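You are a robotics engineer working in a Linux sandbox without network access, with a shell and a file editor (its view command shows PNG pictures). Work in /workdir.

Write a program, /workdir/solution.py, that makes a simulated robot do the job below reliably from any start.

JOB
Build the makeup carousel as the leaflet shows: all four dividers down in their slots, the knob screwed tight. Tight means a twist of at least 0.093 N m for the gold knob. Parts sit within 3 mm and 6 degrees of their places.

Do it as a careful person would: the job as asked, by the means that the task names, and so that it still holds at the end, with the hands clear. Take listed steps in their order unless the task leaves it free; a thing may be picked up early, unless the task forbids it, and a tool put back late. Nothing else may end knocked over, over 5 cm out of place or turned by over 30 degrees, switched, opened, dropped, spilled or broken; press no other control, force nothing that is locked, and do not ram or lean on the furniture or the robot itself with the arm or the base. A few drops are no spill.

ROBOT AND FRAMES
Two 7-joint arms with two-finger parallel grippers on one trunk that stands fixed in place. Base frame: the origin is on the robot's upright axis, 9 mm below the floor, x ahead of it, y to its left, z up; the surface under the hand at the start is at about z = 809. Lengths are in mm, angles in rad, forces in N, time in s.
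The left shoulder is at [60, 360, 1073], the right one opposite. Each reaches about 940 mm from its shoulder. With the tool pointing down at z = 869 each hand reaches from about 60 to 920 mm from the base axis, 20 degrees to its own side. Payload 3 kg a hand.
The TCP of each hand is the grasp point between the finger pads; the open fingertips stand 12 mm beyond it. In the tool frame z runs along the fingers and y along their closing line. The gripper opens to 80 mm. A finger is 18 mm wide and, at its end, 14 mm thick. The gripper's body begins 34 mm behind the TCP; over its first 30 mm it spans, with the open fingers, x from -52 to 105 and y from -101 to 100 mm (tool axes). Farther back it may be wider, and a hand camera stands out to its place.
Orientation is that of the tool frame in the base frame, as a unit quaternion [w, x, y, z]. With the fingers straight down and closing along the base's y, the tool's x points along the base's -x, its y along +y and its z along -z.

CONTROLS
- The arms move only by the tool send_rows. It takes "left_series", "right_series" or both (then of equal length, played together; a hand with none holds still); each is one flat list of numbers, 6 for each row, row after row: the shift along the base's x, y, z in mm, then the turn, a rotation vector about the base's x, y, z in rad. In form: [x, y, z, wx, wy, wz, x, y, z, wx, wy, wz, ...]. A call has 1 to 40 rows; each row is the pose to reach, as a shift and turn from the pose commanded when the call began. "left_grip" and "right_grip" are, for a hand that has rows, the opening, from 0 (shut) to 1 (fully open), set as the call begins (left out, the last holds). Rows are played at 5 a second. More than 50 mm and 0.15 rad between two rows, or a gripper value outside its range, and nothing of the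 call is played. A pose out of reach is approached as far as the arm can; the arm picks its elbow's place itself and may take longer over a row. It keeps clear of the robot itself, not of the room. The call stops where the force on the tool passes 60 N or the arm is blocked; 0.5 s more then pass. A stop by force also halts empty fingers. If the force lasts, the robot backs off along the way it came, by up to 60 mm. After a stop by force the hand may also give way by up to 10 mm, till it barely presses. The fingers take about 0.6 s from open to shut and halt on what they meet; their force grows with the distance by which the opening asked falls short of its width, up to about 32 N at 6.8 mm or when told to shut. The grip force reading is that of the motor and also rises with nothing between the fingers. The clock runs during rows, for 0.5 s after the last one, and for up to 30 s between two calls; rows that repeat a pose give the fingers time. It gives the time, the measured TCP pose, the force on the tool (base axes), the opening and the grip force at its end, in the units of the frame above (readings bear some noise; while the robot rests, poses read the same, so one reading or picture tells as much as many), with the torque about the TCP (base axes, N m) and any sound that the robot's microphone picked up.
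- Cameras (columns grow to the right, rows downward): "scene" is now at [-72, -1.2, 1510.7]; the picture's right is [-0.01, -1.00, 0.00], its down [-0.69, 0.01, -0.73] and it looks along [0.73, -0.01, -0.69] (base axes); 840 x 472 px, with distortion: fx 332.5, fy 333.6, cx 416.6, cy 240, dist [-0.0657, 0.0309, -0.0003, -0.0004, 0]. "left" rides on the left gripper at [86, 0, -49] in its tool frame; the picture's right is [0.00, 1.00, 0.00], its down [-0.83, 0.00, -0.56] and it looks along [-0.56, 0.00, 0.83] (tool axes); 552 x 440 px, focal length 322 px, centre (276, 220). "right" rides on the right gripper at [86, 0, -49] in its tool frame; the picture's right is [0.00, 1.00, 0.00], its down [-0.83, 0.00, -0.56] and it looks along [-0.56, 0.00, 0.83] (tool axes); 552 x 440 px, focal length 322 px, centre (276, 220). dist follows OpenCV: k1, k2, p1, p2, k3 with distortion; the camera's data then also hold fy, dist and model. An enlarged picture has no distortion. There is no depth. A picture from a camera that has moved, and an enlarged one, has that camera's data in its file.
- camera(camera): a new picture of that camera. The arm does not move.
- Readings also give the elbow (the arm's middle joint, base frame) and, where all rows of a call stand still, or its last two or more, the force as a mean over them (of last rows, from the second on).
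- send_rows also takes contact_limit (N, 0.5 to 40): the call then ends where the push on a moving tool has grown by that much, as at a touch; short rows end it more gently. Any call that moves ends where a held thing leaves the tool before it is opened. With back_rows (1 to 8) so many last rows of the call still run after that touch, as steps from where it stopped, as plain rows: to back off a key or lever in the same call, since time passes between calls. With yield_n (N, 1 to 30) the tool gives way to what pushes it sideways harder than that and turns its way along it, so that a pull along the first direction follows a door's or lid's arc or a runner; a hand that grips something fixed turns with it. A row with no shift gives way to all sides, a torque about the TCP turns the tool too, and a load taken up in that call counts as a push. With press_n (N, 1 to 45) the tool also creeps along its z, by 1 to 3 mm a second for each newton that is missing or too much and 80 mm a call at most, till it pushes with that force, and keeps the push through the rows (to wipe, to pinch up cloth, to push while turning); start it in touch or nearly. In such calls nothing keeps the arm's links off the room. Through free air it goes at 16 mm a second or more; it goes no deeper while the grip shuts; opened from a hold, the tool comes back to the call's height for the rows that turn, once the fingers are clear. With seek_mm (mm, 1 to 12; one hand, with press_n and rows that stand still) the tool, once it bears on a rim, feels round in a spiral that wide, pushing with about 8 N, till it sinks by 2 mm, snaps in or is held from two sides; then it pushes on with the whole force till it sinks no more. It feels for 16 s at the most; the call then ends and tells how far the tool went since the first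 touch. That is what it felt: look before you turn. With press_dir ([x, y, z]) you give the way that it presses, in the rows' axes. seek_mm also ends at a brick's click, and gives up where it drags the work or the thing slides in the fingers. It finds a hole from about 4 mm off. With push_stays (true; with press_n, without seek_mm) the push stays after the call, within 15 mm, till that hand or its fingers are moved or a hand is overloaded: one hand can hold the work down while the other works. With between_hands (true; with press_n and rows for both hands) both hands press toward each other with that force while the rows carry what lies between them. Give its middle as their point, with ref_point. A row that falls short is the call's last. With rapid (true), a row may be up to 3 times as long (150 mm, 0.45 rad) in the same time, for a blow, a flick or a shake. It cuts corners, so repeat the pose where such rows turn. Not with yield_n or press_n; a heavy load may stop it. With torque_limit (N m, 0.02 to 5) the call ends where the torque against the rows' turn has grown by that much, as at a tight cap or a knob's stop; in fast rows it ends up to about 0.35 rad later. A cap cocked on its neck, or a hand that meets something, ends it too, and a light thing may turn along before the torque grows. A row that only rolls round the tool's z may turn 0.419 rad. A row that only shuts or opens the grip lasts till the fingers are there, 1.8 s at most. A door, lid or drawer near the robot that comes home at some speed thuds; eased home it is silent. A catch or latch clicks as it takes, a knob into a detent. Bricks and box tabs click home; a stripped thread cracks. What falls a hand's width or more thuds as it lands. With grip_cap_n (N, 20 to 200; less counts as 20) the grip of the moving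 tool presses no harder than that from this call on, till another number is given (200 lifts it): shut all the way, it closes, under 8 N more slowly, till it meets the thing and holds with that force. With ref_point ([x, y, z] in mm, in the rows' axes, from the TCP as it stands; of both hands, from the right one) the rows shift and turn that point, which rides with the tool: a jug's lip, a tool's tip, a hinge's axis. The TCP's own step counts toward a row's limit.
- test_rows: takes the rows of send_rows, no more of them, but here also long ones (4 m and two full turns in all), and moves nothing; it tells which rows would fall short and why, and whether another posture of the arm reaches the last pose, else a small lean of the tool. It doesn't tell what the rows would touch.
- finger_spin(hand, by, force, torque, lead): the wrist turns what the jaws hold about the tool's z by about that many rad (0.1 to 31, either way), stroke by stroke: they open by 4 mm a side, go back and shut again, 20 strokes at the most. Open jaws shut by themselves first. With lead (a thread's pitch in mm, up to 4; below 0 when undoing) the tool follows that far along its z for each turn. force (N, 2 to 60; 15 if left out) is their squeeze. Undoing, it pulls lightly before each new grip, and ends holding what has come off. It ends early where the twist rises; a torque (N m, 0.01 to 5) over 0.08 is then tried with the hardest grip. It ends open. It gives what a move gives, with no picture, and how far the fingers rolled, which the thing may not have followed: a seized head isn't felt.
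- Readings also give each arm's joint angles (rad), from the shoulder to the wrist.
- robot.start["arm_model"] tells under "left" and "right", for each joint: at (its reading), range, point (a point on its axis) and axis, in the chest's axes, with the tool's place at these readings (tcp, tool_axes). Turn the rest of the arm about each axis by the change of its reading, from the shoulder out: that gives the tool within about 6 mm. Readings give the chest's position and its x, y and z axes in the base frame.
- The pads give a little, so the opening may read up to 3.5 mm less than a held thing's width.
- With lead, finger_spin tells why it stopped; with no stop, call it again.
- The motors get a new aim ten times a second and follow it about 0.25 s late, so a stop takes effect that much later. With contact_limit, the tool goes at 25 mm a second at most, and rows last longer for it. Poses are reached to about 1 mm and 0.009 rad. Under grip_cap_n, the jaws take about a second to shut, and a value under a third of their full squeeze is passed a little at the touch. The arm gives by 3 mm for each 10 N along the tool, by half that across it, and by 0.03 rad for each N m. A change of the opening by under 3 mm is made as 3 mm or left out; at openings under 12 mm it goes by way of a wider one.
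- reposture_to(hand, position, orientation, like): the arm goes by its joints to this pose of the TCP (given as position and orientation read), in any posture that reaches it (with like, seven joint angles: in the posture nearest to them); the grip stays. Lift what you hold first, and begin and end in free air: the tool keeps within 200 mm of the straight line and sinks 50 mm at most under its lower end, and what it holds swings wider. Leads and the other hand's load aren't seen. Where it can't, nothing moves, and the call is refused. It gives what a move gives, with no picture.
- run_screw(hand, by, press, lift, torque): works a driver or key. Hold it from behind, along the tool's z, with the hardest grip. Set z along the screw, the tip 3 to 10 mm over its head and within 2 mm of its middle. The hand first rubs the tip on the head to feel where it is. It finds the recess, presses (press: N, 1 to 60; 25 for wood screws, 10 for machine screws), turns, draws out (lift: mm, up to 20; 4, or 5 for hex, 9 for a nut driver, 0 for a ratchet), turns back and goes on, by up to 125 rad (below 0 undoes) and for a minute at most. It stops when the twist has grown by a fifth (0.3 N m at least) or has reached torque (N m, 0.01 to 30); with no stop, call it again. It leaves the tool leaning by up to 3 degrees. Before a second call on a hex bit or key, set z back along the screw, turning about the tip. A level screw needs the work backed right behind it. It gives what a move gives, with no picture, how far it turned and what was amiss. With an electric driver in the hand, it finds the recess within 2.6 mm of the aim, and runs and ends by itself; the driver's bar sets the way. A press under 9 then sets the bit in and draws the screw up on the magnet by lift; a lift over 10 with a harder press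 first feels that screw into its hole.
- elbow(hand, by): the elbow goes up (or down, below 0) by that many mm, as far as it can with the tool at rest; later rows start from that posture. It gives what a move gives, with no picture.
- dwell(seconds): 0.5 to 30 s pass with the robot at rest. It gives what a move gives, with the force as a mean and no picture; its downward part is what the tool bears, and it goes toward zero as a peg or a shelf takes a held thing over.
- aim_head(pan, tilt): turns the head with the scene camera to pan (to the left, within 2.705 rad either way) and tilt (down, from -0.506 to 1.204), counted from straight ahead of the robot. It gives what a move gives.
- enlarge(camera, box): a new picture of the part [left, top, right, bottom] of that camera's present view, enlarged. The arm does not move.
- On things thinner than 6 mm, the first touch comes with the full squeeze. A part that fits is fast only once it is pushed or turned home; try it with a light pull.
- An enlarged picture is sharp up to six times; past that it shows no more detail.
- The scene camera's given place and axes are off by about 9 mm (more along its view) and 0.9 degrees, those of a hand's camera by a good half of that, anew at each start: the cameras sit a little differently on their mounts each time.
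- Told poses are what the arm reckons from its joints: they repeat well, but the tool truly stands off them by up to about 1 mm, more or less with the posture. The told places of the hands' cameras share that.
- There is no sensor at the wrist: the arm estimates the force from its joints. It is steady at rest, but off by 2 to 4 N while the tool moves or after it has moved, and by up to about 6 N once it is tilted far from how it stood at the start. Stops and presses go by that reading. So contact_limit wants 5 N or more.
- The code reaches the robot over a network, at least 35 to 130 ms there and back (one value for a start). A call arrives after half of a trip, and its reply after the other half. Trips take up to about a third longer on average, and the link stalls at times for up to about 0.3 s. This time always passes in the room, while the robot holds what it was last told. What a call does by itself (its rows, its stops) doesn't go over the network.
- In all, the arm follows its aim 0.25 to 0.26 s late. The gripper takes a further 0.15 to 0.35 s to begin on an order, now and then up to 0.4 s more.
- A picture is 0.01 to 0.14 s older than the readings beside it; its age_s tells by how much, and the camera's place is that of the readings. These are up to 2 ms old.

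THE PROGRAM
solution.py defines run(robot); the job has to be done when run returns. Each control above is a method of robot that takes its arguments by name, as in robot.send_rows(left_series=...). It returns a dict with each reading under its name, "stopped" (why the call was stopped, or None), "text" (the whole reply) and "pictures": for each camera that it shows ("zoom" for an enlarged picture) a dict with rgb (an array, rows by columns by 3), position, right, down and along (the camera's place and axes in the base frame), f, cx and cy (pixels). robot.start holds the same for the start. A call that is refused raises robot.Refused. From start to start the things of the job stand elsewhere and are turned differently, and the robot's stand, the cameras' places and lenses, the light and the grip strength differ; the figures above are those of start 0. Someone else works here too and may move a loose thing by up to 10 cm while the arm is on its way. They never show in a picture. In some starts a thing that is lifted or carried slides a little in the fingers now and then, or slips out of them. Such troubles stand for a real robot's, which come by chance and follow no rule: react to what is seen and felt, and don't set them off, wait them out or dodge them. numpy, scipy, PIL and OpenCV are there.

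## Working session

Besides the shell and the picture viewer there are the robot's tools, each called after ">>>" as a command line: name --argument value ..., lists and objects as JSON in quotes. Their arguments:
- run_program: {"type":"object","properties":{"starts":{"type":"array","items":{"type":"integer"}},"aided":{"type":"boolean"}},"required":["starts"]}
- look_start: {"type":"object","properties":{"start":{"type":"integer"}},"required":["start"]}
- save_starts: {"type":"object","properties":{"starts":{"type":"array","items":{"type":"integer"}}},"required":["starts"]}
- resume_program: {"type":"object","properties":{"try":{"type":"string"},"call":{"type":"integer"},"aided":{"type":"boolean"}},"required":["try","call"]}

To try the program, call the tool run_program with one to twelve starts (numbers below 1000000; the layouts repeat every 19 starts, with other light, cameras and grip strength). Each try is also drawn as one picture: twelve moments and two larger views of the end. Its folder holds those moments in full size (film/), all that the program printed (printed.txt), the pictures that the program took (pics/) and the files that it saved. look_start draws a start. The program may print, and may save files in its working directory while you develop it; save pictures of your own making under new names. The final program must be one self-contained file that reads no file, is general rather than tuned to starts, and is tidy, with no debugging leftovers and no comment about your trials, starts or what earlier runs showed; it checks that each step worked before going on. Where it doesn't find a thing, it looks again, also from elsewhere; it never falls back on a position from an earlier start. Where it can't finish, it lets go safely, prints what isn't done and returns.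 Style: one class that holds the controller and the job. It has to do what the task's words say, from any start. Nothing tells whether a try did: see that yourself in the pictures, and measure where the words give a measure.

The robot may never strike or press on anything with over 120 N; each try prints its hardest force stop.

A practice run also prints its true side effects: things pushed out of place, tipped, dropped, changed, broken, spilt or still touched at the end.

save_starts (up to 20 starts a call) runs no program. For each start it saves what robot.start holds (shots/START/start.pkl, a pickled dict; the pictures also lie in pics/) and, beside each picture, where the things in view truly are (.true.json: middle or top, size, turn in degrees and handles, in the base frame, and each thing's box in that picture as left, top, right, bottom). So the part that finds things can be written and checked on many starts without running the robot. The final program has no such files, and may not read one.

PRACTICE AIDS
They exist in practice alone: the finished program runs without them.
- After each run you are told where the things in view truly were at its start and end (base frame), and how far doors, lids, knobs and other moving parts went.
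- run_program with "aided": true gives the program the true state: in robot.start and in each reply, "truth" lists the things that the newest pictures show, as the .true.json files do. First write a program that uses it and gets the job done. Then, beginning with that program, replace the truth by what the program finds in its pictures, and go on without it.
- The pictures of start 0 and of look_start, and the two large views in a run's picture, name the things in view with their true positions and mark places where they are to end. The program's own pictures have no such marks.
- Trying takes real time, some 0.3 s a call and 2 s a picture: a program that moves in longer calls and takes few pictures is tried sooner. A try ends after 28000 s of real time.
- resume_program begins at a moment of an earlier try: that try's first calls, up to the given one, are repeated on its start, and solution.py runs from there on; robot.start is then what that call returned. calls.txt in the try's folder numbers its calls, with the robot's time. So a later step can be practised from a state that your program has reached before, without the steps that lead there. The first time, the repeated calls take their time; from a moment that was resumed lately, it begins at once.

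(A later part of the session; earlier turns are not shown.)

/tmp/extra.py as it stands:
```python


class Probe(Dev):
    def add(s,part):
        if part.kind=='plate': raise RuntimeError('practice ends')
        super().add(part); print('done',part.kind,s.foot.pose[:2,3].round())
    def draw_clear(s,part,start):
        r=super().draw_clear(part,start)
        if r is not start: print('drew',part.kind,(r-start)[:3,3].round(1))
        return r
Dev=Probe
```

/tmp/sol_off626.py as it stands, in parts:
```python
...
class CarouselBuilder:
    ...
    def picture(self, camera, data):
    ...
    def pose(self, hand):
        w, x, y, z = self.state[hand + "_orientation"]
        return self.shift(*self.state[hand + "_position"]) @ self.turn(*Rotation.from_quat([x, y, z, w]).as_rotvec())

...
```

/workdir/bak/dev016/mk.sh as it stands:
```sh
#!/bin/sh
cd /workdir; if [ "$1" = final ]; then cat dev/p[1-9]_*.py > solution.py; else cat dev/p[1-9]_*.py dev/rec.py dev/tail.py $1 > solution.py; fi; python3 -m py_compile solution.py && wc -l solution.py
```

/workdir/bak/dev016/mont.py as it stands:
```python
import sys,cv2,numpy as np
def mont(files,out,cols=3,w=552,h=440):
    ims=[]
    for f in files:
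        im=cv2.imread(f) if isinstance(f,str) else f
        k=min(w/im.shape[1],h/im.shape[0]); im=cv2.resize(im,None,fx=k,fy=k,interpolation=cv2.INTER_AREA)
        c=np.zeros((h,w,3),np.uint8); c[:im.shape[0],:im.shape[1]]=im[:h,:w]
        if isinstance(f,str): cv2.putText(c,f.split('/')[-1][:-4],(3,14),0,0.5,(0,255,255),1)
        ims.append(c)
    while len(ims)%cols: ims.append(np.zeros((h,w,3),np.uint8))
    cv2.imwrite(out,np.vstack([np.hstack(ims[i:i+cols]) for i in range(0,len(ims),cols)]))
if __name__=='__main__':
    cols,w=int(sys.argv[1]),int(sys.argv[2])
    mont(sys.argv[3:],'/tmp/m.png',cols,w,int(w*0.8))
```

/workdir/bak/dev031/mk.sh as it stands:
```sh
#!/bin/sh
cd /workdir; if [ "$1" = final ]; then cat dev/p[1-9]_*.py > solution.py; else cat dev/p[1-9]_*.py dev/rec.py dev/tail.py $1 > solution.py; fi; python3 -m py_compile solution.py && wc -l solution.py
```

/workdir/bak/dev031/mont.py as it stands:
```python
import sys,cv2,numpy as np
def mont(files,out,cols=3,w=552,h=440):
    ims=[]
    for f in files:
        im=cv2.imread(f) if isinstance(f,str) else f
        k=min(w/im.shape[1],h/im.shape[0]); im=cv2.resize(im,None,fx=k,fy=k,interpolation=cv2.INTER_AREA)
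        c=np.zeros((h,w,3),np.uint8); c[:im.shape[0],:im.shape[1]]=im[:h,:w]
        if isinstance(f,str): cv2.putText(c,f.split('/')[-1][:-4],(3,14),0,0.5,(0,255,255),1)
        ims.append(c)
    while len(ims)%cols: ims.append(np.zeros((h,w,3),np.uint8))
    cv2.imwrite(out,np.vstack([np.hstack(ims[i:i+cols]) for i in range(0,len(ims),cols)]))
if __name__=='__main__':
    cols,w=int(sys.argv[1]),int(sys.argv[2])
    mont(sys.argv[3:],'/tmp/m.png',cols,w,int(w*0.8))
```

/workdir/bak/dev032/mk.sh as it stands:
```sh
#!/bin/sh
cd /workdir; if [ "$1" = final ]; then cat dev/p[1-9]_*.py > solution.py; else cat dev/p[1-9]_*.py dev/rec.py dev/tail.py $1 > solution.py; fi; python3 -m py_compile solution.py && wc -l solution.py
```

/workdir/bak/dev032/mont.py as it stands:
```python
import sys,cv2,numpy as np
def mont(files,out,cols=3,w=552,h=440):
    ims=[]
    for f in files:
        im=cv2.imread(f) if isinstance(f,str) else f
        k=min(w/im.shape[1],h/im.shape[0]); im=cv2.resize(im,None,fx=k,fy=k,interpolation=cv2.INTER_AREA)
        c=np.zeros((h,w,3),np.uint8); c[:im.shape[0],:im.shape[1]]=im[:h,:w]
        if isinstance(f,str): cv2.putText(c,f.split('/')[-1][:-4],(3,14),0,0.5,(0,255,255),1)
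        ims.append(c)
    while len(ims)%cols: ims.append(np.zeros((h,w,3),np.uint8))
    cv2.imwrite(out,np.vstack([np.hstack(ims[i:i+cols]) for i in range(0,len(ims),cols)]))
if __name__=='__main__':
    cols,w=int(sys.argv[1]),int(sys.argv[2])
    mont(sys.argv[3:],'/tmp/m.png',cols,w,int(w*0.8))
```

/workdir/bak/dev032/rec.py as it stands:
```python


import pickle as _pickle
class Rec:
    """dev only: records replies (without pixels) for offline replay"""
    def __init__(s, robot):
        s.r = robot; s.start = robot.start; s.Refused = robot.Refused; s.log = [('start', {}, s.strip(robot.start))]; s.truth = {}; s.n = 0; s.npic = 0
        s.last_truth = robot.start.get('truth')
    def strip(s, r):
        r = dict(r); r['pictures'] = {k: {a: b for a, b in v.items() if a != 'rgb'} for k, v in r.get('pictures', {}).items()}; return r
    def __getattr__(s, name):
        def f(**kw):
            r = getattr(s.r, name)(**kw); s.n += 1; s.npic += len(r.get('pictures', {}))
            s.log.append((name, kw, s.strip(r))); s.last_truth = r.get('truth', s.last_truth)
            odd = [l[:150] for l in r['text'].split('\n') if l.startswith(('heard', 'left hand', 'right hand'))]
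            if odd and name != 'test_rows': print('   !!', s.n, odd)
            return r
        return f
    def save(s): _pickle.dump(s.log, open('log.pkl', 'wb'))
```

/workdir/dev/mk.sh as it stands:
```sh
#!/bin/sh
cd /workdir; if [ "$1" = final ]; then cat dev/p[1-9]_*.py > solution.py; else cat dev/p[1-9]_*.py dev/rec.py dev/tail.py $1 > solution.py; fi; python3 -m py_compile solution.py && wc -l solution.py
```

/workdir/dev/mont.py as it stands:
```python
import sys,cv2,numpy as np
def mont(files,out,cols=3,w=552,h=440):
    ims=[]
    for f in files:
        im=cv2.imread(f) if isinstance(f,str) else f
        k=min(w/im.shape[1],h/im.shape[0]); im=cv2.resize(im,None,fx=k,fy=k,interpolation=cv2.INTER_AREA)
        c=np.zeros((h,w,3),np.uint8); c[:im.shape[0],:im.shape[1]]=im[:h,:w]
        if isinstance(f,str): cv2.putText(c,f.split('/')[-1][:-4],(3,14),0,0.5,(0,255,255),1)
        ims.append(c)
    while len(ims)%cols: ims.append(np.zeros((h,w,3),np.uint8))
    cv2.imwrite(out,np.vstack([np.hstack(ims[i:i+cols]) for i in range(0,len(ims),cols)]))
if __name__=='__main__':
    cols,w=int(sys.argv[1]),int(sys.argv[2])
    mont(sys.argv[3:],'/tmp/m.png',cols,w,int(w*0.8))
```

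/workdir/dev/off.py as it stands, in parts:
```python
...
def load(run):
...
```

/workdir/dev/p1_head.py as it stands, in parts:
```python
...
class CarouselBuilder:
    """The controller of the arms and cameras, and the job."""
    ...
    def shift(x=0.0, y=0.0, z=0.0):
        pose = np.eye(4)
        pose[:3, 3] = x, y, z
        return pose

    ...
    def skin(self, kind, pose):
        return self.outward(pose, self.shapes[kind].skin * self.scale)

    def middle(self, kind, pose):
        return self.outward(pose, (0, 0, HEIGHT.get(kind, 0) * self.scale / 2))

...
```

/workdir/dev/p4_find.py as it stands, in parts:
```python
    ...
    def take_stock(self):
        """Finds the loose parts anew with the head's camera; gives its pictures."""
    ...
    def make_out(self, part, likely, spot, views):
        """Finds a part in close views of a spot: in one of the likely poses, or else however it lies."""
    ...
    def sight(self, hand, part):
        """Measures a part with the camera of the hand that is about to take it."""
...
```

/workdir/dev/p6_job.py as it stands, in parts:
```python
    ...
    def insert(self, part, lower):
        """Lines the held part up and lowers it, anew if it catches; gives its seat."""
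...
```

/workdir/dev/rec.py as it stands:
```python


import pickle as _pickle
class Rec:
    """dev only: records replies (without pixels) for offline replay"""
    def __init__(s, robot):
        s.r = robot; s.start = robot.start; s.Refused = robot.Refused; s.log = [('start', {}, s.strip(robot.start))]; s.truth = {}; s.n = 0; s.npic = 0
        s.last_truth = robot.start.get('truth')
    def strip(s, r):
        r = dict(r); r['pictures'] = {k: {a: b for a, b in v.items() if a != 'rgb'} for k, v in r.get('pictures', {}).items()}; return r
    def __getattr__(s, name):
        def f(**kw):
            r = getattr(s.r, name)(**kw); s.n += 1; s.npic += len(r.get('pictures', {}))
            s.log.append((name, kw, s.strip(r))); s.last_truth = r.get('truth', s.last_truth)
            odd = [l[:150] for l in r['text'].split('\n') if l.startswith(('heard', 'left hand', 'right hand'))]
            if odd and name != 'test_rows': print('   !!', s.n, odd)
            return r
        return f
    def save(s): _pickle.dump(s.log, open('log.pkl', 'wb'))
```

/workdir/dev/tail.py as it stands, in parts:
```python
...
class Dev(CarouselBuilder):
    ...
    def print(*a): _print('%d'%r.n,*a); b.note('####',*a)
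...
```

>>> run_program --starts '[308]' --aided true

```text
start 308: the program ran to its end; ended at 598 s after 340 calls; force stops 0; side effects: none; picture: runs/042_start308/film.png
truly, at the start (base frame, mm): carousel foot middle [628.0, -63.0, 882.0], turned -95.0 degrees; steel bearing middle [513.0, -161.0, 805.0], turned 36.0 degrees; large carousel tray middle [637.0, 114.0, 824.0], turned -83.0 degrees; gold spacer middle [522.0, -460.0, 820.0], turned -144.0 degrees; small carousel tray middle [640.0, -248.0, 814.0], turned -95.0 degrees; pink lipstick plate middle [641.0, -434.0, 808.0], turned -113.0 degrees; pink divider middle [587.0, 278.0, 822.0], turned -95.0 degrees; pink divider middle [633.0, 274.0, 822.0], turned -95.0 degrees; pink divider middle [678.0, 270.0, 822.0], turned -95.0 degrees; pink divider middle [724.0, 266.0, 822.0], turned -95.0 degrees; gold knob middle [521.0, -40.0, 816.0], turned 11.0 degrees; dabber dish middle [765.0, -354.0, 883.0], slid to -0.0 (shut 0.0, open 4.0); polish remover dabber middle [765.0, -354.0, 834.0], turned -95.0 degrees; carousel leaflet middle [833.0, -74.0, 922.0], turned -95.0 degrees; spare toothbrush head middle [807.0, 230.0, 831.0], turned -95.0 degrees; carousel work board middle [613.0, -62.0, 802.0], turned -95.0 degrees
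truly, at the end (base frame, mm): carousel foot middle [629.0, -64.0, 882.0], turned -95.0 degrees; large carousel tray middle [629.0, -64.0, 846.0], turned 66.0 degrees; gold spacer middle [629.0, -64.0, 890.0], turned -105.0 degrees; small carousel tray middle [629.0, -64.0, 922.0], turned -95.0 degrees; pink lipstick plate middle [641.0, -434.0, 808.0], turned -113.0 degrees; pink divider middle [611.0, -103.0, 848.0], turned 66.0 degrees; pink divider middle [669.0, -82.0, 848.0], turned 156.0 degrees; pink divider middle [647.0, -24.0, 848.0], turned -114.0 degrees; pink divider middle [590.0, -47.0, 848.0], turned -24.0 degrees; gold knob middle [521.0, -40.0, 816.0], turned 11.0 degrees; dabber dish middle [765.0, -354.0, 883.0], slid to -0.0 (shut 0.0, open 4.0)
truly, parts that move: dabber dish slides from 0 (shut) to 4 (open) mm: -0 at the start, -0 to -0 on the way, -0 at the end; nail care drawer slides from 0 (shut) to 425 (open) mm: 0 at the start, 0 to 0 on the way, 0 at the end; makeup drawer slides from 0 (shut) to 425 (open) mm: 0 at the start, 0 to 0 on the way, 0 at the end
66 done bearing [628. -64.]
100 done large tray [630. -63.]
143 done divider [629. -64.]
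187 done divider [629. -64.]
229 done divider [629. -64.]
271 done divider [629. -64.]
306 done spacer [630. -64.]
340 done small tray [630. -64.]
340 Stopped: practice ends. Not done: plate, knob.
[] cpu 211 pics 138 MB 281
```

```bash
cd /workdir && cat > /tmp/body.py <<'E'
class Probe(Dev):
    def find_kit(s):
        now=dict(s.robot.start); super().find_kit(); s.state.update({k:v for k,v in now.items() if k!='pictures'}); s.LOG.clear()
    def draw_clear(s,part,start):
        r=super().draw_clear(part,start)
        if r is not start: print('drew',part.kind,(r-start)[:3,3].round(1),'foot',s.foot.pose[:2,3].round())
        return r
Dev=Probe
E
UNTIL=1 python3 dev/res.py 042_start308 314 /tmp/body.py
```

```text
1868 solution.py
resume 042_start308 at call 312
```

>>> resume_program --try "041_start308" --call 329 --aided true

```text
start 308: the program ran to its end; ended at 673 s after 40 calls; force stops 0; side effects: none; picture: runs/043_start308/film.png
truly, at the start (base frame, mm): carousel foot middle [628.0, -63.0, 882.0], turned -95.0 degrees; steel bearing middle [513.0, -161.0, 805.0], turned 36.0 degrees; large carousel tray middle [637.0, 114.0, 824.0], turned -83.0 degrees; gold spacer middle [522.0, -460.0, 820.0], turned -144.0 degrees; small carousel tray middle [640.0, -248.0, 814.0], turned -95.0 degrees; pink lipstick plate middle [641.0, -434.0, 808.0], turned -113.0 degrees; pink divider middle [587.0, 278.0, 822.0], turned -95.0 degrees; pink divider middle [633.0, 274.0, 822.0], turned -95.0 degrees; pink divider middle [678.0, 270.0, 822.0], turned -95.0 degrees; pink divider middle [724.0, 266.0, 822.0], turned -95.0 degrees; gold knob middle [521.0, -40.0, 816.0], turned 11.0 degrees; dabber dish middle [765.0,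 -354.0, 883.0], slid to -0.0 (shut 0.0, open 4.0); polish remover dabber middle [765.0, -354.0, 834.0], turned -95.0 degrees; carousel leaflet middle [833.0, -74.0, 922.0], turned -95.0 degrees; spare toothbrush head middle [807.0, 230.0, 831.0], turned -95.0 degrees; carousel work board middle [613.0, -62.0, 802.0], turned -95.0 degrees
truly, at the end (base frame, mm): carousel foot middle [622.0, -125.0, 882.0], turned -93.0 degrees; large carousel tray middle [623.0, -126.0, 846.0], turned 109.0 degrees; gold spacer middle [622.0, -125.0, 890.0], turned -128.0 degrees; small carousel tray middle [623.0, -126.0, 922.0], turned -95.0 degrees; pink lipstick plate middle [641.0, -434.0, 808.0], turned -113.0 degrees; pink divider middle [664.0, -111.0, 848.0], turned -161.0 degrees; pink divider middle [636.0, -165.0, 848.0], turned 109.0 degrees; pink divider middle [581.0, -140.0, 848.0], turned 19.0 degrees; pink divider middle [609.0, -86.0, 848.0], turned -71.0 degrees; gold knob middle [522.0, -40.0, 816.0], turned 11.0 degrees; dabber dish middle [765.0, -354.0, 883.0], slid to -0.0 (shut 0.0, open 4.0)
truly, parts that move: dabber dish slides from 0 (shut) to 4 (open) mm: -0 at the start, -0 to -0 on the way, -0 at the end; nail care drawer slides from 0 (shut) to 425 (open) mm: 0 at the start, 0 to 0 on the way, 0 at the end; makeup drawer slides from 0 (shut) to 425 (open) mm: 0 at the start, 0 to 0 on the way, 0 at the end
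21 drew small tray [  1.9 -12.8   1. ] foot [ 623. -125.]
40 Stopped: practice ends. Not done: plate, knob.
[] cpu 26 pics 21 MB 234
```

```bash
cd /workdir && sh dev/mk.sh final && cp solution.py bak/final044.py; grep -c "pickle\|truth\|Probe\|dev only" solution.py; tail -3 solution.py
```

```text
1771 solution.py
0

def run(robot):
    CarouselBuilder(robot).build()
```

>>> run_program --starts '[315,316,317,318,319,320,321,322,323,324]'

```text
start 315: the program ran to its end; ended at 1027 s after 446 calls; force stops 0; side effects: none; picture: runs/044_start315/film.png
truly, at the start (base frame, mm): carousel foot middle [620.0, -117.0, 886.0], turned 109.0 degrees; steel bearing middle [583.0, -276.0, 810.0], turned -163.0 degrees; large carousel tray middle [657.0, 80.0, 829.0], turned -117.0 degrees; gold spacer middle [732.0, -186.0, 824.0], turned -156.0 degrees; small carousel tray middle [704.0, -299.0, 819.0], turned -92.0 degrees; pink lipstick plate middle [700.0, -440.0, 813.0], turned -92.0 degrees; pink divider middle [618.0, 214.0, 827.0], turned -92.0 degrees; pink divider middle [664.0, 213.0, 827.0], turned -92.0 degrees; pink divider middle [709.0, 212.0, 827.0], turned -92.0 degrees; pink divider middle [754.0, 210.0, 827.0], turned -92.0 degrees; gold knob middle [611.0, -509.0, 820.0], turned 175.0 degrees; dabber dish middle [834.0, -408.0, 888.0], slid to -0.0 (shut 0.0, open 4.0); carousel work board middle [666.0, -118.0, 807.0], turned -92.0 degrees; spare toothbrush head middle [840.0, 177.0, 836.0], turned -92.0 degrees; spare toothbrush head middle [839.0, 147.0, 836.0], turned -92.0 degrees; polish remover dabber middle [834.0, -408.0, 839.0], turned -92.0 degrees
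truly, at the end (base frame, mm): carousel foot middle [622.0, -116.0, 886.0], turned 103.0 degrees; large carousel tray middle [622.0, -117.0, 851.0], turned 98.0 degrees; gold spacer middle [622.0, -117.0, 893.0], turned -160.0 degrees; small carousel tray middle [622.0, -117.0, 925.0], turned -99.0 degrees; pink lipstick plate middle [622.0, -117.0, 946.0], turned -99.0 degrees; pink divider middle [663.0, -111.0, 853.0], turned -172.0 degrees; pink divider middle [628.0, -159.0, 853.0], turned 98.0 degrees; pink divider middle [580.0, -123.0, 853.0], turned 8.0 degrees; pink divider middle [616.0, -75.0, 853.0], turned -82.0 degrees; gold knob middle [622.0, -116.0, 970.0], turned 94.0 degrees
truly, parts that move: dabber dish slides from 0 (shut) to 4 (open) mm: -0 at the start, -0 to -0 on the way, -0 at the end; nail care drawer slides from 0 (shut) to 425 (open) mm: 0 at the start, 0 to 0 on the way, 0 at the end; makeup drawer slides from 0 (shut) to 425 (open) mm: 0 at the start, 0 to 0 on the way, 0 at the end
The carousel is built and its knob is tight.

start 316: the program ran to its end; ended at 1070 s after 463 calls; force stops 0; side effects: none; picture: runs/044_start316/film.png
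truly, at the start (base frame, mm): carousel foot middle [680.0, -211.0, 883.0], turned -97.0 degrees; steel bearing middle [578.0, -336.0, 808.0], turned 108.0 degrees; large carousel tray middle [693.0, -39.0, 827.0], turned -85.0 degrees; gold spacer middle [634.0, -481.0, 822.0], turned 149.0 degrees; small carousel tray middle [687.0, -389.0, 817.0], turned -97.0 degrees; pink lipstick plate middle [690.0, -632.0, 809.0], turned -174.0 degrees; pink divider middle [648.0, 120.0, 825.0], turned -97.0 degrees; pink divider middle [692.0, 115.0, 825.0], turned -97.0 degrees; pink divider middle [736.0, 110.0, 825.0], turned -97.0 degrees; pink divider middle [781.0, 105.0, 825.0], turned -97.0 degrees; gold knob middle [552.0, -487.0, 819.0], turned -119.0 degrees; carousel work board middle [666.0, -209.0, 806.0], turned -97.0 degrees; spare toothbrush head middle [878.0, 55.0, 834.0], turned -97.0 degrees; spare toothbrush head middle [875.0, 25.0, 834.0], turned -97.0 degrees; dabber dish middle [821.0, -527.0, 886.0], slid to -0.0 (shut 0.0, open 4.0)
truly, at the end (base frame, mm): carousel foot middle [679.0, -210.0, 883.0], turned -106.0 degrees; large carousel tray middle [679.0, -211.0, 848.0], turned 97.0 degrees; gold spacer middle [679.0, -211.0, 890.0], turned 147.0 degrees; small carousel tray middle [679.0, -211.0, 922.0], turned -104.0 degrees; pink lipstick plate middle [679.0, -211.0, 942.0], turned 179.0 degrees; pink divider middle [720.0, -206.0, 850.0], turned 7.0 degrees; pink divider middle [684.0, -253.0, 850.0], turned 97.0 degrees; pink divider middle [637.0, -216.0, 850.0], turned 6.0 degrees; pink divider middle [675.0, -170.0, 850.0], turned -83.0 degrees; gold knob middle [679.0, -210.0, 966.0], turned -111.0 degrees
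truly, parts that move: dabber dish slides from 0 (shut) to 4 (open) mm: -0 at the start, -0 to -0 on the way, -0 at the end; nail care drawer slides from 0 (shut) to 425 (open) mm: 0 at the start, 0 to 0 on the way, 0 at the end; makeup drawer slides from 0 (shut) to 425 (open) mm: 0 at the start, 0 to 0 on the way, 0 at the end
large tray: it is no longer where it was
The carousel is built and its knob is tight.

start 317: the program ran to its end; ended at 1044 s after 435 calls; force stops 0; side effects: none; picture: runs/044_start317/film.png
truly, at the start (base frame, mm): carousel foot middle [607.0, -42.0, 885.0], turned -30.0 degrees; steel bearing middle [555.0, -162.0, 809.0], turned 10.0 degrees; large carousel tray middle [672.0, 129.0, 828.0], turned -81.0 degrees; gold spacer middle [533.0, -405.0, 824.0], turned 83.0 degrees; small carousel tray middle [686.0, -222.0, 818.0], turned -93.0 degrees; pink lipstick plate middle [637.0, -441.0, 813.0], turned -149.0 degrees; pink divider middle [618.0, 286.0, 827.0], turned -93.0 degrees; pink divider middle [662.0, 283.0, 827.0], turned -93.0 degrees; pink divider middle [707.0, 281.0, 827.0], turned -93.0 degrees; pink divider middle [752.0, 278.0, 827.0], turned -93.0 degrees; gold knob middle [579.0, -276.0, 820.0], turned -127.0 degrees; carousel work board middle [655.0, -43.0, 807.0], turned -93.0 degrees; dabber dish middle [814.0, -338.0, 888.0], slid to -0.0 (shut 0.0, open 4.0); spare toothbrush head middle [836.0, 217.0, 836.0], turned -93.0 degrees; spare toothbrush head middle [838.0, 247.0, 836.0], turned -93.0 degrees; polish remover dabber middle [814.0, -338.0, 839.0], turned -93.0 degrees
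truly, at the end (base frame, mm): carousel foot middle [606.0, -42.0, 885.0], turned -31.0 degrees; large carousel tray middle [606.0, -42.0, 850.0], turned 67.0 degrees; gold spacer middle [606.0, -42.0, 892.0], turned 121.0 degrees; small carousel tray middle [606.0, -42.0, 924.0], turned -94.0 degrees; pink lipstick plate middle [606.0, -42.0, 944.0], turned -149.0 degrees; pink divider middle [589.0, -81.0, 852.0], turned 67.0 degrees; pink divider middle [644.0, -58.0, 852.0], turned 157.0 degrees; pink divider middle [622.0, -4.0, 852.0], turned -113.0 degrees; pink divider middle [568.0, -26.0, 852.0], turned -23.0 degrees; gold knob middle [606.0, -42.0, 968.0], turned 1.0 degrees
truly, parts that move: dabber dish slides from 0 (shut) to 4 (open) mm: -0 at the start, -0 to -0 on the way, -0 at the end; nail care drawer slides from 0 (shut) to 425 (open) mm: 0 at the start, 0 to 0 on the way, 0 at the end; face powder lid turns from 0 (shut) to 120 (open) degrees: -0 at the start, -0 to -0 on the way, -0 at the end
The carousel is built and its knob is tight.

start 318: the program ran to its end; ended at 1042 s after 447 calls; force stops 0; side effects: none; picture: runs/044_start318/film.png
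truly, at the start (base frame, mm): carousel foot middle [662.0, 33.0, 887.0], turned 96.0 degrees; steel bearing middle [651.0, -92.0, 809.0], turned -86.0 degrees; large carousel tray middle [685.0, 207.0, 829.0], turned -74.0 degrees; gold spacer middle [633.0, -173.0, 824.0], turned 80.0 degrees; small carousel tray middle [741.0, -192.0, 819.0], turned 16.0 degrees; pink lipstick plate middle [775.0, -338.0, 813.0], turned -74.0 degrees; pink divider middle [609.0, 360.0, 827.0], turned -86.0 degrees; pink divider middle [655.0, 363.0, 827.0], turned -86.0 degrees; pink divider middle [700.0, 366.0, 827.0], turned -86.0 degrees; pink divider middle [746.0, 370.0, 827.0], turned -86.0 degrees; gold knob middle [645.0, -334.0, 820.0], turned -137.0 degrees; carousel work board middle [690.0, 30.0, 807.0], turned -86.0 degrees; dabber dish middle [889.0, -260.0, 888.0], slid to -0.0 (shut 0.0, open 4.0); spare toothbrush head middle [838.0, 323.0, 835.0], turned -86.0 degrees; carousel leaflet middle [911.0, 27.0, 926.0], turned -86.0 degrees; polish remover dabber middle [889.0, -260.0, 839.0], turned -86.0 degrees
truly, at the end (base frame, mm): carousel foot middle [661.0, 34.0, 887.0], turned 88.0 degrees; large carousel tray middle [661.0, 34.0, 851.0], turned 70.0 degrees; gold spacer middle [660.0, 34.0, 894.0], turned 97.0 degrees; small carousel tray middle [660.0, 34.0, 927.0], turned 9.0 degrees; pink lipstick plate middle [660.0, 34.0, 948.0], turned -79.0 degrees; pink divider middle [646.0, -5.0, 853.0], turned 70.0 degrees; pink divider middle [700.0, 19.0, 853.0], turned 160.0 degrees; pink divider middle [676.0, 73.0, 853.0], turned -110.0 degrees; pink divider middle [622.0, 48.0, 853.0], turned -20.0 degrees; gold knob middle [661.0, 34.0, 972.0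], turned -132.0 degrees
truly, parts that move: dabber dish slides from 0 (shut) to 4 (open) mm: -0 at the start, -0 to -0 on the way, -0 at the end; nail care drawer slides from 0 (shut) to 425 (open) mm: 0 at the start, 0 to 0 on the way, 0 at the end; makeup drawer slides from 0 (shut) to 425 (open) mm: 0 at the start, 0 to 0 on the way, 0 at the end
The carousel is built and its knob is tight.

start 319: the program ran to its end; ended at 952 s after 437 calls; force stops 0; side effects: none; picture: runs/044_start319/film.png
truly, at the start (base frame, mm): carousel foot middle [698.0, -38.0, 893.0], turned -90.0 degrees; steel bearing middle [627.0, -171.0, 814.0], turned 17.0 degrees; large carousel tray middle [679.0, 186.0, 834.0], turned 179.0 degrees; gold spacer middle [639.0, -413.0, 829.0], turned 110.0 degrees; small carousel tray middle [729.0, -223.0, 823.0], turned -90.0 degrees; pink lipstick plate middle [730.0, -369.0, 818.0], turned -90.0 degrees; pink divider middle [622.0, 302.0, 832.0], turned -90.0 degrees; pink divider middle [669.0, 303.0, 832.0], turned -90.0 degrees; pink divider middle [715.0, 303.0, 832.0], turned -90.0 degrees; pink divider middle [762.0, 304.0, 832.0], turned -90.0 degrees; gold knob middle [615.0, -282.0, 825.0], turned 129.0 degrees; carousel work board middle [683.0, -38.0, 812.0], turned -90.0 degrees; spare toothbrush head middle [850.0, 236.0, 840.0], turned -90.0 degrees; spare toothbrush head middle [850.0, 206.0, 840.0], turned -90.0 degrees; dabber dish middle [864.0, -349.0, 892.0], slid to -0.0 (shut 0.0, open 4.0); carousel leaflet middle [904.0, -64.0, 926.0], turned -90.0 degrees
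truly, at the end (base frame, mm): carousel foot middle [695.0, -36.0, 893.0], turned -100.0 degrees; large carousel tray middle [695.0, -37.0, 857.0], turned 19.0 degrees; gold spacer middle [695.0, -37.0, 900.0], turned 156.0 degrees; small carousel tray middle [695.0, -37.0, 933.0], turned -99.0 degrees; pink lipstick plate middle [695.0, -37.0, 955.0], turned -93.0 degrees; pink divider middle [737.0, -22.0, 858.0], turned -161.0 degrees; pink divider middle [709.0, -78.0, 858.0], turned 109.0 degrees; pink divider middle [653.0, -51.0, 858.0], turned 19.0 degrees; pink divider middle [681.0, 6.0, 858.0], turned -71.0 degrees; gold knob middle [695.0, -36.0, 980.0], turned 26.0 degrees
truly, parts that move: dabber dish slides from 0 (shut) to 4 (open) mm: -0 at the start, -0 to -0 on the way, -0 at the end; nail care drawer slides from 0 (shut) to 425 (open) mm: 0 at the start, 0 to 0 on the way, 0 at the end; makeup drawer slides from 0 (shut) to 425 (open) mm: 0 at the start, 0 to 0 on the way, 0 at the end
The carousel is built and its knob is tight.

start 320: the program ran to its end; ended at 1094 s after 464 calls; force stops 0; side effects: none; picture: runs/044_start320/film.png
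truly, at the start (base frame, mm): carousel foot middle [724.0, 69.0, 894.0], turned -87.0 degrees; steel bearing middle [724.0, -55.0, 817.0], turned 172.0 degrees; large carousel tray middle [665.0, 252.0, 837.0], turned -124.0 degrees; gold spacer middle [692.0, -279.0, 832.0], turned 82.0 degrees; small carousel tray middle [718.0, -181.0, 826.0], turned 99.0 degrees; pink lipstick plate middle [803.0, -339.0, 820.0], turned 109.0 degrees; pink divider middle [637.0, 401.0, 835.0], turned -87.0 degrees; pink divider middle [683.0, 403.0, 835.0], turned -87.0 degrees; pink divider middle [729.0, 405.0, 835.0], turned -87.0 degrees; pink divider middle [775.0, 407.0, 835.0], turned -87.0 degrees; gold knob middle [627.0, -230.0, 828.0], turned -109.0 degrees; dabber dish middle [898.0, -208.0, 895.0], slid to -0.0 (shut 0.0, open 4.0); carousel work board middle [709.0, 69.0, 815.0], turned -87.0 degrees; polish remover dabber middle [898.0, -208.0, 846.0], turned -87.0 degrees
truly, at the end (base frame, mm): carousel foot middle [725.0, 69.0, 894.0], turned -95.0 degrees; large carousel tray middle [725.0, 69.0, 859.0], turned 83.0 degrees; gold spacer middle [726.0, 69.0, 902.0], turned 167.0 degrees; small carousel tray middle [726.0, 69.0, 934.0], turned 100.0 degrees; pink lipstick plate middle [725.0, 69.0, 955.0], turned 134.0 degrees; pink divider middle [720.0, 29.0, 860.0], turned 83.0 degrees; pink divider middle [767.0, 64.0, 860.0], turned 172.0 degrees; pink divider middle [731.0, 112.0, 860.0], turned -98.0 degrees; pink divider middle [684.0, 75.0, 860.0], turned -7.0 degrees; gold knob middle [725.0, 69.0, 980.0], turned -45.0 degrees
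truly, parts that move: dabber dish slides from 0 (shut) to 4 (open) mm: -0 at the start, -0 to -0 on the way, -0 at the end; nail care drawer slides from 0 (shut) to 425 (open) mm: 49.5 at the start, 49.5 to 49.5 on the way, 49.5 at the end; makeup drawer slides from 0 (shut) to 425 (open) mm: 0 at the start, 0 to 0 on the way, 0 at the end
knob: the right hand cannot fit it as it is held
The carousel is built and its knob is tight.

start 321: the program ran to its end; ended at 639 s after 348 calls; force stops 0; side effects: none; picture: runs/044_start321/film.png
truly, at the start (base frame, mm): carousel foot middle [605.0, -130.0, 884.0], turned 72.0 degrees; steel bearing middle [533.0, -274.0, 806.0], turned -75.0 degrees; large carousel tray middle [579.0, 55.0, 826.0], turned -18.0 degrees; gold spacer middle [501.0, -336.0, 821.0], turned -93.0 degrees; small carousel tray middle [641.0, -307.0, 815.0], turned -93.0 degrees; pink lipstick plate middle [604.0, -538.0, 809.0], turned 29.0 degrees; pink divider middle [564.0, 214.0, 824.0], turned -93.0 degrees; pink divider middle [610.0, 212.0, 824.0], turned -93.0 degrees; pink divider middle [656.0, 210.0, 824.0], turned -93.0 degrees; pink divider middle [702.0, 208.0, 824.0], turned -93.0 degrees; gold knob middle [542.0, -396.0, 817.0], turned 177.0 degrees; dabber dish middle [769.0, -416.0, 884.0], slid to -0.0 (shut 0.0, open 4.0); spare toothbrush head middle [786.0, 169.0, 832.0], turned -93.0 degrees; spare toothbrush head middle [785.0, 139.0, 832.0], turned -93.0 degrees; carousel work board middle [606.0, -123.0, 804.0], turned -93.0 degrees; polish remover dabber middle [769.0, -416.0, 836.0], turned -93.0 degrees
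truly, at the end (base frame, mm): carousel foot middle [605.0, -130.0, 884.0], turned 72.0 degrees; steel bearing middle [543.0, -273.0, 806.0], turned -77.0 degrees; large carousel tray middle [579.0, 55.0, 826.0], turned -18.0 degrees; gold spacer middle [501.0, -336.0, 821.0], turned -93.0 degrees; small carousel tray middle [641.0, -307.0, 815.0], turned -93.0 degrees; pink lipstick plate middle [604.0, -538.0, 809.0], turned 29.0 degrees; pink divider middle [564.0, 214.0, 824.0], turned -93.0 degrees; pink divider middle [610.0, 212.0, 824.0], turned -93.0 degrees; pink divider middle [656.0, 210.0, 824.0], turned -93.0 degrees; pink divider middle [702.0, 208.0, 824.0], turned -93.0 degrees; gold knob middle [542.0, -396.0, 817.0], turned 177.0 degrees; dabber dish middle [769.0, -416.0, 884.0], slid to -0.0 (shut 0.0, open 4.0)
truly, parts that move: dabber dish slides from 0 (shut) to 4 (open) mm: -0 at the start, -0 to -0 on the way, -0 at the end; nail care drawer slides from 0 (shut) to 425 (open) mm: 0 at the start, 0 to 0 on the way, 0 at the end
bearing: it slipped out of the fingers
bearing: there is less room round it than it seemed
Stopped: the bearing could not be fitted. Not done: bearing, large tray, divider, divider, divider, divider, spacer, small tray, plate, knob.

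start 322: the program ran to its end; ended at 1215 s after 550 calls; force stops 0; side effects: none; picture: runs/044_start322/film.png
truly, at the start (base frame, mm): carousel foot middle [619.0, -110.0, 884.0], turned -87.0 degrees; steel bearing middle [563.0, -235.0, 806.0], turned -87.0 degrees; large carousel tray middle [602.0, 70.0, 825.0], turned -75.0 degrees; gold spacer middle [521.0, -310.0, 821.0], turned 42.0 degrees; small carousel tray middle [659.0, -292.0, 815.0], turned -87.0 degrees; pink lipstick plate middle [651.0, -433.0, 809.0], turned 91.0 degrees; pink divider middle [526.0, 226.0, 824.0], turned -87.0 degrees; pink divider middle [573.0, 229.0, 824.0], turned -87.0 degrees; pink divider middle [619.0, 232.0, 824.0], turned -87.0 degrees; pink divider middle [666.0, 234.0, 824.0], turned -87.0 degrees; gold knob middle [561.0, -499.0, 817.0], turned 110.0 degrees; carousel work board middle [605.0, -111.0, 803.0], turned -87.0 degrees; spare toothbrush head middle [752.0, 199.0, 831.0], turned -87.0 degrees; spare toothbrush head middle [754.0, 169.0, 831.0], turned -87.0 degrees; dabber dish middle [797.0, -384.0, 883.0], slid to -0.0 (shut 0.0, open 4.0); tweezers middle [758.0, 275.0, 796.0], turned -7.0 degrees
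truly, at the end (base frame, mm): carousel foot middle [619.0, -109.0, 884.0], turned -88.0 degrees; large carousel tray middle [619.0, -110.0, 848.0], turned 101.0 degrees; gold spacer middle [619.0, -110.0, 892.0], turned 70.0 degrees; small carousel tray middle [619.0, -110.0, 925.0], turned -93.0 degrees; pink lipstick plate middle [619.0, -109.0, 946.0], turned 91.0 degrees; pink divider middle [662.0, -101.0, 850.0], turned -169.0 degrees; pink divider middle [627.0, -153.0, 850.0], turned 101.0 degrees; pink divider middle [577.0, -118.0, 850.0], turned 11.0 degrees; pink divider middle [611.0, -67.0, 850.0], turned -78.0 degrees; gold knob middle [619.0, -109.0, 971.0], turned -2.0 degrees
truly, parts that move: dabber dish slides from 0 (shut) to 4 (open) mm: -0 at the start, -0 to -0 on the way, -0 at the end; nail care drawer slides from 0 (shut) to 425 (open) mm: 0 at the start, 0 to 0 on the way, 0 at the end; makeup drawer slides from 0 (shut) to 425 (open) mm: 0 at the start, 0 to 0 on the way, 0 at the end; makeup mirror head turns from 0 (shut) to 40 (open) degrees: 0 at the start, 0 to 0 on the way, 0 at the end; first aid drawer slides from 0 (shut) to 425 (open) mm: 0 at the start, 0 to 0 on the way, 0 at the end
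The carousel is built and its knob is tight.

start 323: the program ran to its end; ended at 1090 s after 449 calls; force stops 0; side effects: none; picture: runs/044_start323/film.png
truly, at the start (base frame, mm): carousel foot middle [630.0, -17.0, 899.0], turned -89.0 degrees; steel bearing middle [530.0, -165.0, 821.0], turned -55.0 degrees; large carousel tray middle [620.0, 162.0, 841.0], turned -77.0 degrees; gold spacer middle [514.0, -38.0, 836.0], turned 27.0 degrees; small carousel tray middle [661.0, -201.0, 830.0], turned -89.0 degrees; pink lipstick plate middle [645.0, -422.0, 824.0], turned 173.0 degrees; pink divider middle [552.0, 321.0, 839.0], turned -89.0 degrees; pink divider middle [599.0, 322.0, 839.0], turned -89.0 degrees; pink divider middle [645.0, 322.0, 839.0], turned -89.0 degrees; pink divider middle [692.0, 323.0, 839.0], turned -89.0 degrees; gold knob middle [526.0, -285.0, 832.0], turned -45.0 degrees; dabber dish middle [802.0, -305.0, 899.0], slid to -0.0 (shut 0.0, open 4.0); polish remover dabber middle [802.0, -305.0, 850.0], turned -89.0 degrees; spare toothbrush head middle [781.0, 250.0, 847.0], turned -89.0 degrees; spare toothbrush head middle [781.0, 280.0, 847.0], turned -89.0 degrees; gel pot lid middle [805.0, -415.0, 836.0], turned -89.0 degrees
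truly, at the end (base frame, mm): carousel foot middle [630.0, -17.0, 899.0], turned -89.0 degrees; large carousel tray middle [630.0, -17.0, 863.0], turned 72.0 degrees; gold spacer middle [630.0, -17.0, 907.0], turned 28.0 degrees; small carousel tray middle [630.0, -17.0, 940.0], turned -84.0 degrees; pink lipstick plate middle [630.0, -17.0, 961.0], turned 173.0 degrees; pink divider middle [616.0, -58.0, 865.0], turned 72.0 degrees; pink divider middle [672.0, -31.0, 865.0], turned 162.0 degrees; pink divider middle [644.0, 25.0, 865.0], turned -108.0 degrees; pink divider middle [589.0, -3.0, 865.0], turned -18.0 degrees; gold knob middle [630.0, -17.0, 986.0], turned -52.0 degrees
truly, parts that move: dabber dish slides from 0 (shut) to 4 (open) mm: -0 at the start, -0 to -0 on the way, -0 at the end; nail care drawer slides from 0 (shut) to 425 (open) mm: 0 at the start, 0 to 0 on the way, 0 at the end; makeup drawer slides from 0 (shut) to 425 (open) mm: 0 at the start, 0 to 0 on the way, 0 at the end
The carousel is built and its knob is tight.

start 324: the program ran to its end; ended at 1146 s after 527 calls; force stops 0; side effects: none; picture: runs/044_start324/film.png
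truly, at the start (base frame, mm): carousel foot middle [726.0, 11.0, 894.0], turned -87.0 degrees; steel bearing middle [650.0, -140.0, 817.0], turned 120.0 degrees; large carousel tray middle [710.0, 187.0, 837.0], turned -75.0 degrees; gold spacer middle [614.0, -206.0, 832.0], turned -118.0 degrees; small carousel tray middle [765.0, -169.0, 826.0], turned -87.0 degrees; pink lipstick plate middle [763.0, -340.0, 821.0], turned -92.0 degrees; pink divider middle [637.0, 340.0, 835.0], turned -87.0 degrees; pink divider middle [682.0, 343.0, 835.0], turned -87.0 degrees; pink divider middle [728.0, 345.0, 835.0], turned -87.0 degrees; pink divider middle [774.0, 348.0, 835.0], turned -87.0 degrees; gold knob middle [643.0, -273.0, 828.0], turned -163.0 degrees; carousel work board middle [712.0, 10.0, 815.0], turned -87.0 degrees; dabber dish middle [903.0, -265.0, 895.0], slid to -0.0 (shut 0.0, open 4.0); polish remover dabber middle [903.0, -265.0, 847.0], turned -87.0 degrees; carousel leaflet middle [930.0, 22.0, 935.0], turned -87.0 degrees; gel pot lid middle [910.0, -375.0, 832.0], turned -87.0 degrees
truly, at the end (base frame, mm): carousel foot middle [726.0, 11.0, 894.0], turned -87.0 degrees; large carousel tray middle [727.0, 10.0, 859.0], turned 124.0 degrees; gold spacer middle [727.0, 10.0, 902.0], turned -67.0 degrees; small carousel tray middle [727.0, 10.0, 934.0], turned -86.0 degrees; pink lipstick plate middle [727.0, 10.0, 955.0], turned -15.0 degrees; pink divider middle [762.0, 34.0, 861.0], turned -146.0 degrees; pink divider middle [751.0, -26.0, 861.0], turned 124.0 degrees; pink divider middle [691.0, -14.0, 861.0], turned 34.0 degrees; pink divider middle [703.0, 45.0, 861.0], turned -56.0 degrees; gold knob middle [726.0, 11.0, 980.0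], turned 1.0 degrees
truly, parts that move: dabber dish slides from 0 (shut) to 4 (open) mm: -0 at the start, -0 to -0 on the way, -0 at the end; nail care drawer slides from 0 (shut) to 425 (open) mm: 0 at the start, 0 to 0 on the way, 0 at the end; makeup drawer slides from 0 (shut) to 425 (open) mm: 0 at the start, 0 to 0 on the way, 0 at the end
bearing: it slipped out of the fingers
plate: it does not go in
The carousel is built and its knob is tight.
```

```bash
cd /workdir && python3 - <<'E'
import glob,sys,json,cv2,numpy as np
sys.path.insert(0,'dev')
from mont import mont
d='runs/044_start321/'
calls=[l.split() for l in open(d+'calls.txt')]
pc=[c for c in calls if c[3] in('camera','enlarge')]
pics=sorted((p for p in glob.glob(d+'pics/*.png') if '/000_' not in p),key=lambda p:int(p.split('/')[-1].split('_')[0]))
print(' '.join(c[0]+c[3][0] for c in calls[36:135]))
out=[]
for c,p in zip(pc,pics):
    j=json.load(open(p[:-3]+'json'))
    if 38<int(c[0]) and j['position'][2]<1110 and len(out)<6:
        im=cv2.imread(p); cv2.putText(im,c[0],(5,60),0,2,(0,0,255),3); out.append(im)
out+=sorted(glob.glob(d+'film/*.png'))[4:12-len(out)+4]
mont(out,'/tmp/m.png',4,360,230)
E
```

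```text
37e 38t 39s 40s 41s 42e 43s 44s 45s 46s 47s 48e 49e 50t 51s 52s 53s 54s 55e 56e 57e 58e 59e 60e 61s 62s 63e 64s 65e 66s 67e 68t 69s 70s 71r 72s 73e 74s 75s 76s 77s 78e 79e 80e 81e 82e 83e 84t 85s 86s 87s 88s 89s 90s 91s 92s 93e 94e 95e 96e 97e 98e 99t 100s 101s 102s 103s 104s 105s 106s 107s 108e 109e 110e 111e 112e 113e 114t 115s 116s 117s 118s 119s 120s 121s 122s 123e 124e 125e 126e 127e 128e 129t 130s 131s 132s 133s 134s 135s
```

View /tmp/m.png

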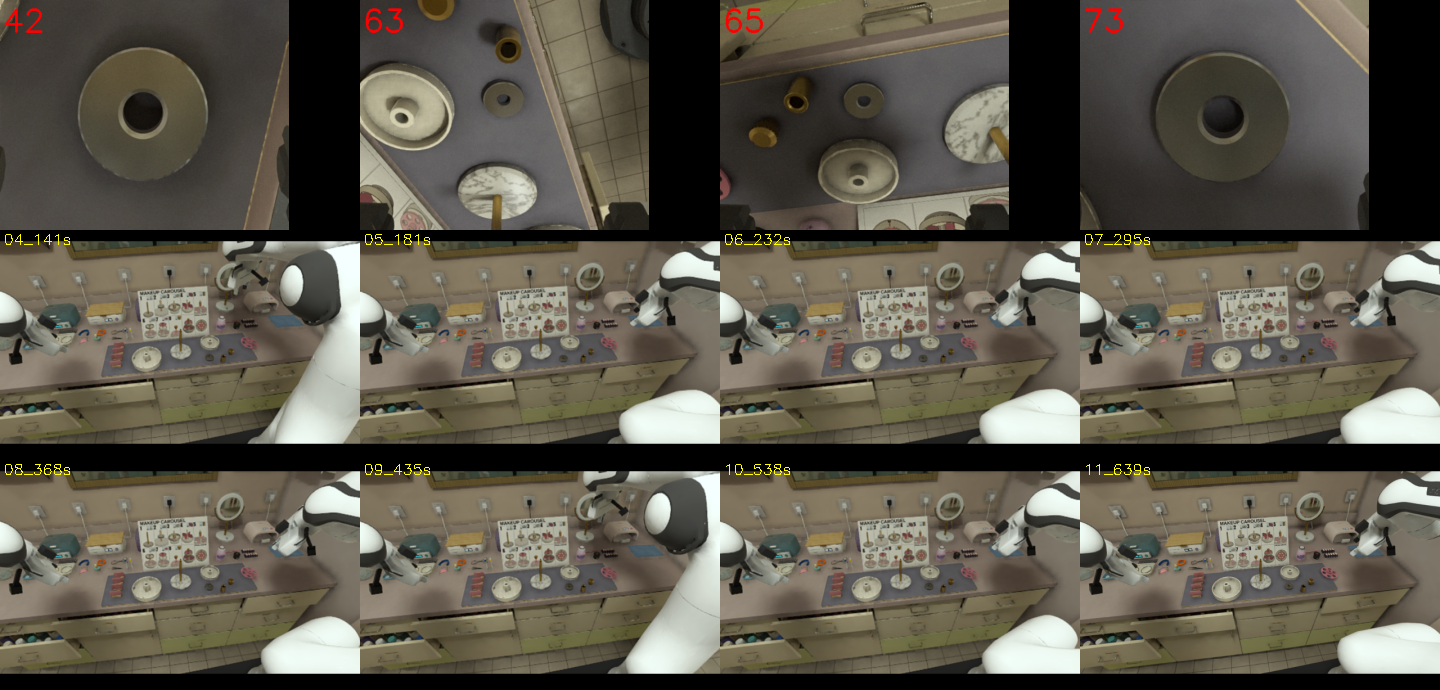

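```bash
cd /workdir && cat > /tmp/off321.py <<'E'
import sys,glob,json,pickle,numpy as np,cv2,importlib.util,os
from types import SimpleNamespace as NS
spec=importlib.util.spec_from_file_location('sol',sys.argv[1] if len(sys.argv)>1 else '/workdir/bak/final044.py'); sol=importlib.util.module_from_spec(spec); spec.loader.exec_module(sol)
d='/workdir/runs/044_start321/'
calls=[l.split() for l in open(d+'calls.txt')]
pc=[c for c in calls if c[3] in('camera','enlarge')]
pics=sorted((p for p in glob.glob(d+'pics/*.png') if '/000_' not in p),key=lambda p:int(p.split('/')[-1].split('_')[0]))
M={int(c[0]):p for c,p in zip(pc,pics)}
run=sorted(glob.glob('/workdir/runs/045_start321'))[0]
st=pickle.load(open(run+'/states.pkl','rb')); log=pickle.load(open(run+'/log.pkl','rb'))
k=min(st); state={}
for n,kw,r in log[:k+1]:
    if n not in('camera','enlarge','test_rows'): state.update(r)
b=sol.CarouselBuilder(NS(start=log[0][2])); vars(b).update(pickle.loads(st[k])); b.state=state; b.in_reach=lambda *a:True
def pic(k,cam):
    j=json.load(open(M[k][:-3]+'json')); j['rgb']=cv2.imread(M[k])[:,:,::-1].copy(); return b.picture(cam,j)
p=b.parts[1]
def show(t): print(t,b.middle('bearing',p.pose).round(1),p.pose[:3,2].round(3),'low',round(b.skin('bearing',p.pose)[:,2].min()-b.board.pose[2,3],1))
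if __name__=='__main__':
    show('start'); p.seen=False
    print(b.make_out(p,[b.shift(10)@p.pose],np.r_[p.pose[:2,3],b.board.pose[2,3]+35],[pic(63,'right'),pic(65,'right'),pic(67,'scene')])); p.seen=True; show('hunt')
    b.look=lambda *a:pic(73,'right'); b.sight('right',p); show('sight')
    print(b.choose(p) is None)
    it=iter((81,82,83)); b.look=lambda *a:pic(next(it),'scene'); b.take_stock(); show('stock'); print(b.choose(p) is None)
    for q in b.parts: print(q.kind,q.seen,b.middle(q.kind,q.pose).round(),round(q.pose[2,2],2),end='; ')
E
cat > /tmp/extra.py <<'E'


class Probe(Dev):
    def choose(s,part): raise KeyError('practice ends')
Dev=Probe
E
sh dev/mk.sh /tmp/extra.py
```

```text
1848 solution.py
```

>>> run_program --starts '[321]' --aided true

```text
start 321: the program ran to its end; ended at 55 s after 37 calls; force stops 0; side effects: none; picture: runs/045_start321/film.png
truly, at the start (base frame, mm): carousel foot middle [605.0, -130.0, 884.0], turned 72.0 degrees; steel bearing middle [533.0, -274.0, 806.0], turned -75.0 degrees; large carousel tray middle [579.0, 55.0, 826.0], turned -18.0 degrees; gold spacer middle [501.0, -336.0, 821.0], turned -93.0 degrees; small carousel tray middle [641.0, -307.0, 815.0], turned -93.0 degrees; pink lipstick plate middle [604.0, -538.0, 809.0], turned 29.0 degrees; pink divider middle [564.0, 214.0, 824.0], turned -93.0 degrees; pink divider middle [610.0, 212.0, 824.0], turned -93.0 degrees; pink divider middle [656.0, 210.0, 824.0], turned -93.0 degrees; pink divider middle [702.0, 208.0, 824.0], turned -93.0 degrees; gold knob middle [542.0, -396.0, 817.0], turned 177.0 degrees; dabber dish middle [769.0, -416.0, 884.0], slid to -0.0 (shut 0.0, open 4.0); spare toothbrush head middle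 [786.0, 169.0, 832.0], turned -93.0 degrees; spare toothbrush head middle [785.0, 139.0, 832.0], turned -93.0 degrees; carousel work board middle [606.0, -123.0, 804.0], turned -93.0 degrees; polish remover dabber middle [769.0, -416.0, 836.0], turned -93.0 degrees
truly, at the end (base frame, mm): carousel foot middle [605.0, -130.0, 884.0], turned 72.0 degrees; steel bearing middle [533.0, -274.0, 806.0], turned -75.0 degrees; large carousel tray middle [579.0, 55.0, 826.0], turned -18.0 degrees; gold spacer middle [501.0, -336.0, 821.0], turned -93.0 degrees; small carousel tray middle [641.0, -307.0, 815.0], turned -93.0 degrees; pink lipstick plate middle [604.0, -538.0, 809.0], turned 29.0 degrees; pink divider middle [564.0, 214.0, 824.0], turned -93.0 degrees; pink divider middle [610.0, 212.0, 824.0], turned -93.0 degrees; pink divider middle [656.0, 210.0, 824.0], turned -93.0 degrees; pink divider middle [702.0, 208.0, 824.0], turned -93.0 degrees; gold knob middle [542.0, -396.0, 817.0], turned 177.0 degrees; dabber dish middle [769.0, -416.0, 884.0], slid to -0.0 (shut 0.0, open 4.0)
truly, parts that move: dabber dish slides from 0 (shut) to 4 (open) mm: -0 at the start, -0 to -0 on the way, -0 at the end; nail care drawer slides from 0 (shut) to 425 (open) mm: 0 at the start, 0 to 0 on the way, 0 at the end
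Traceback (most recent call last):
  File "solution.py", line 1840, in run
    try: b.build()
         ~~~~~~~^^
  File "solution.py", line 1762, in build
    self.add(part)
    ~~~~~~~~^^^^^^
  File "solution.py", line 1734, in add
    choice = self.choose(part)
  File "solution.py", line 1847, in choose
    def choose(s,part): raise KeyError('practice ends')
                        ^^^^^^^^^^^^^^^^^^^^^^^^^^^^^^^
KeyError: 'practice ends'

[('pink lipstick plate', 9)] cpu 40 pics 24 MB 284
```

```bash
cd /workdir && cp bak/final044.py solution.py && python3 /tmp/off321.py
```

```text
start [ 532.3 -273.6  807. ] [ 0.007 -0.004  1.   ] low -0.2
True
hunt [ 532.7 -273.4  805. ] [-0.01   0.003  1.   ] low -2.3
sight [ 533.1 -273.6  807. ] [ 0. -0.  1.] low -0.1
False
stock [ 533.1 -273.6  807. ] [ 0. -0.  1.] low -0.1
False
foot True [ 604. -130.  884.] 1.0; bearing True [ 533. -274.  807.] 1.0; large tray True [579.  54. 827.] 1.0; divider True [564. 213. 825.] 1.0; divider True [610. 211. 825.] 1.0; divider True [656. 209. 825.] 1.0; divider True [702. 207. 825.] 1.0; spacer True [ 500. -335.  822.] 1.0; small tray True [ 640. -306.  816.] 1.0; plate True [ 602. -536.  810.] 1.0; knob True [ 542. -395.  818.] 1.0; 
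```

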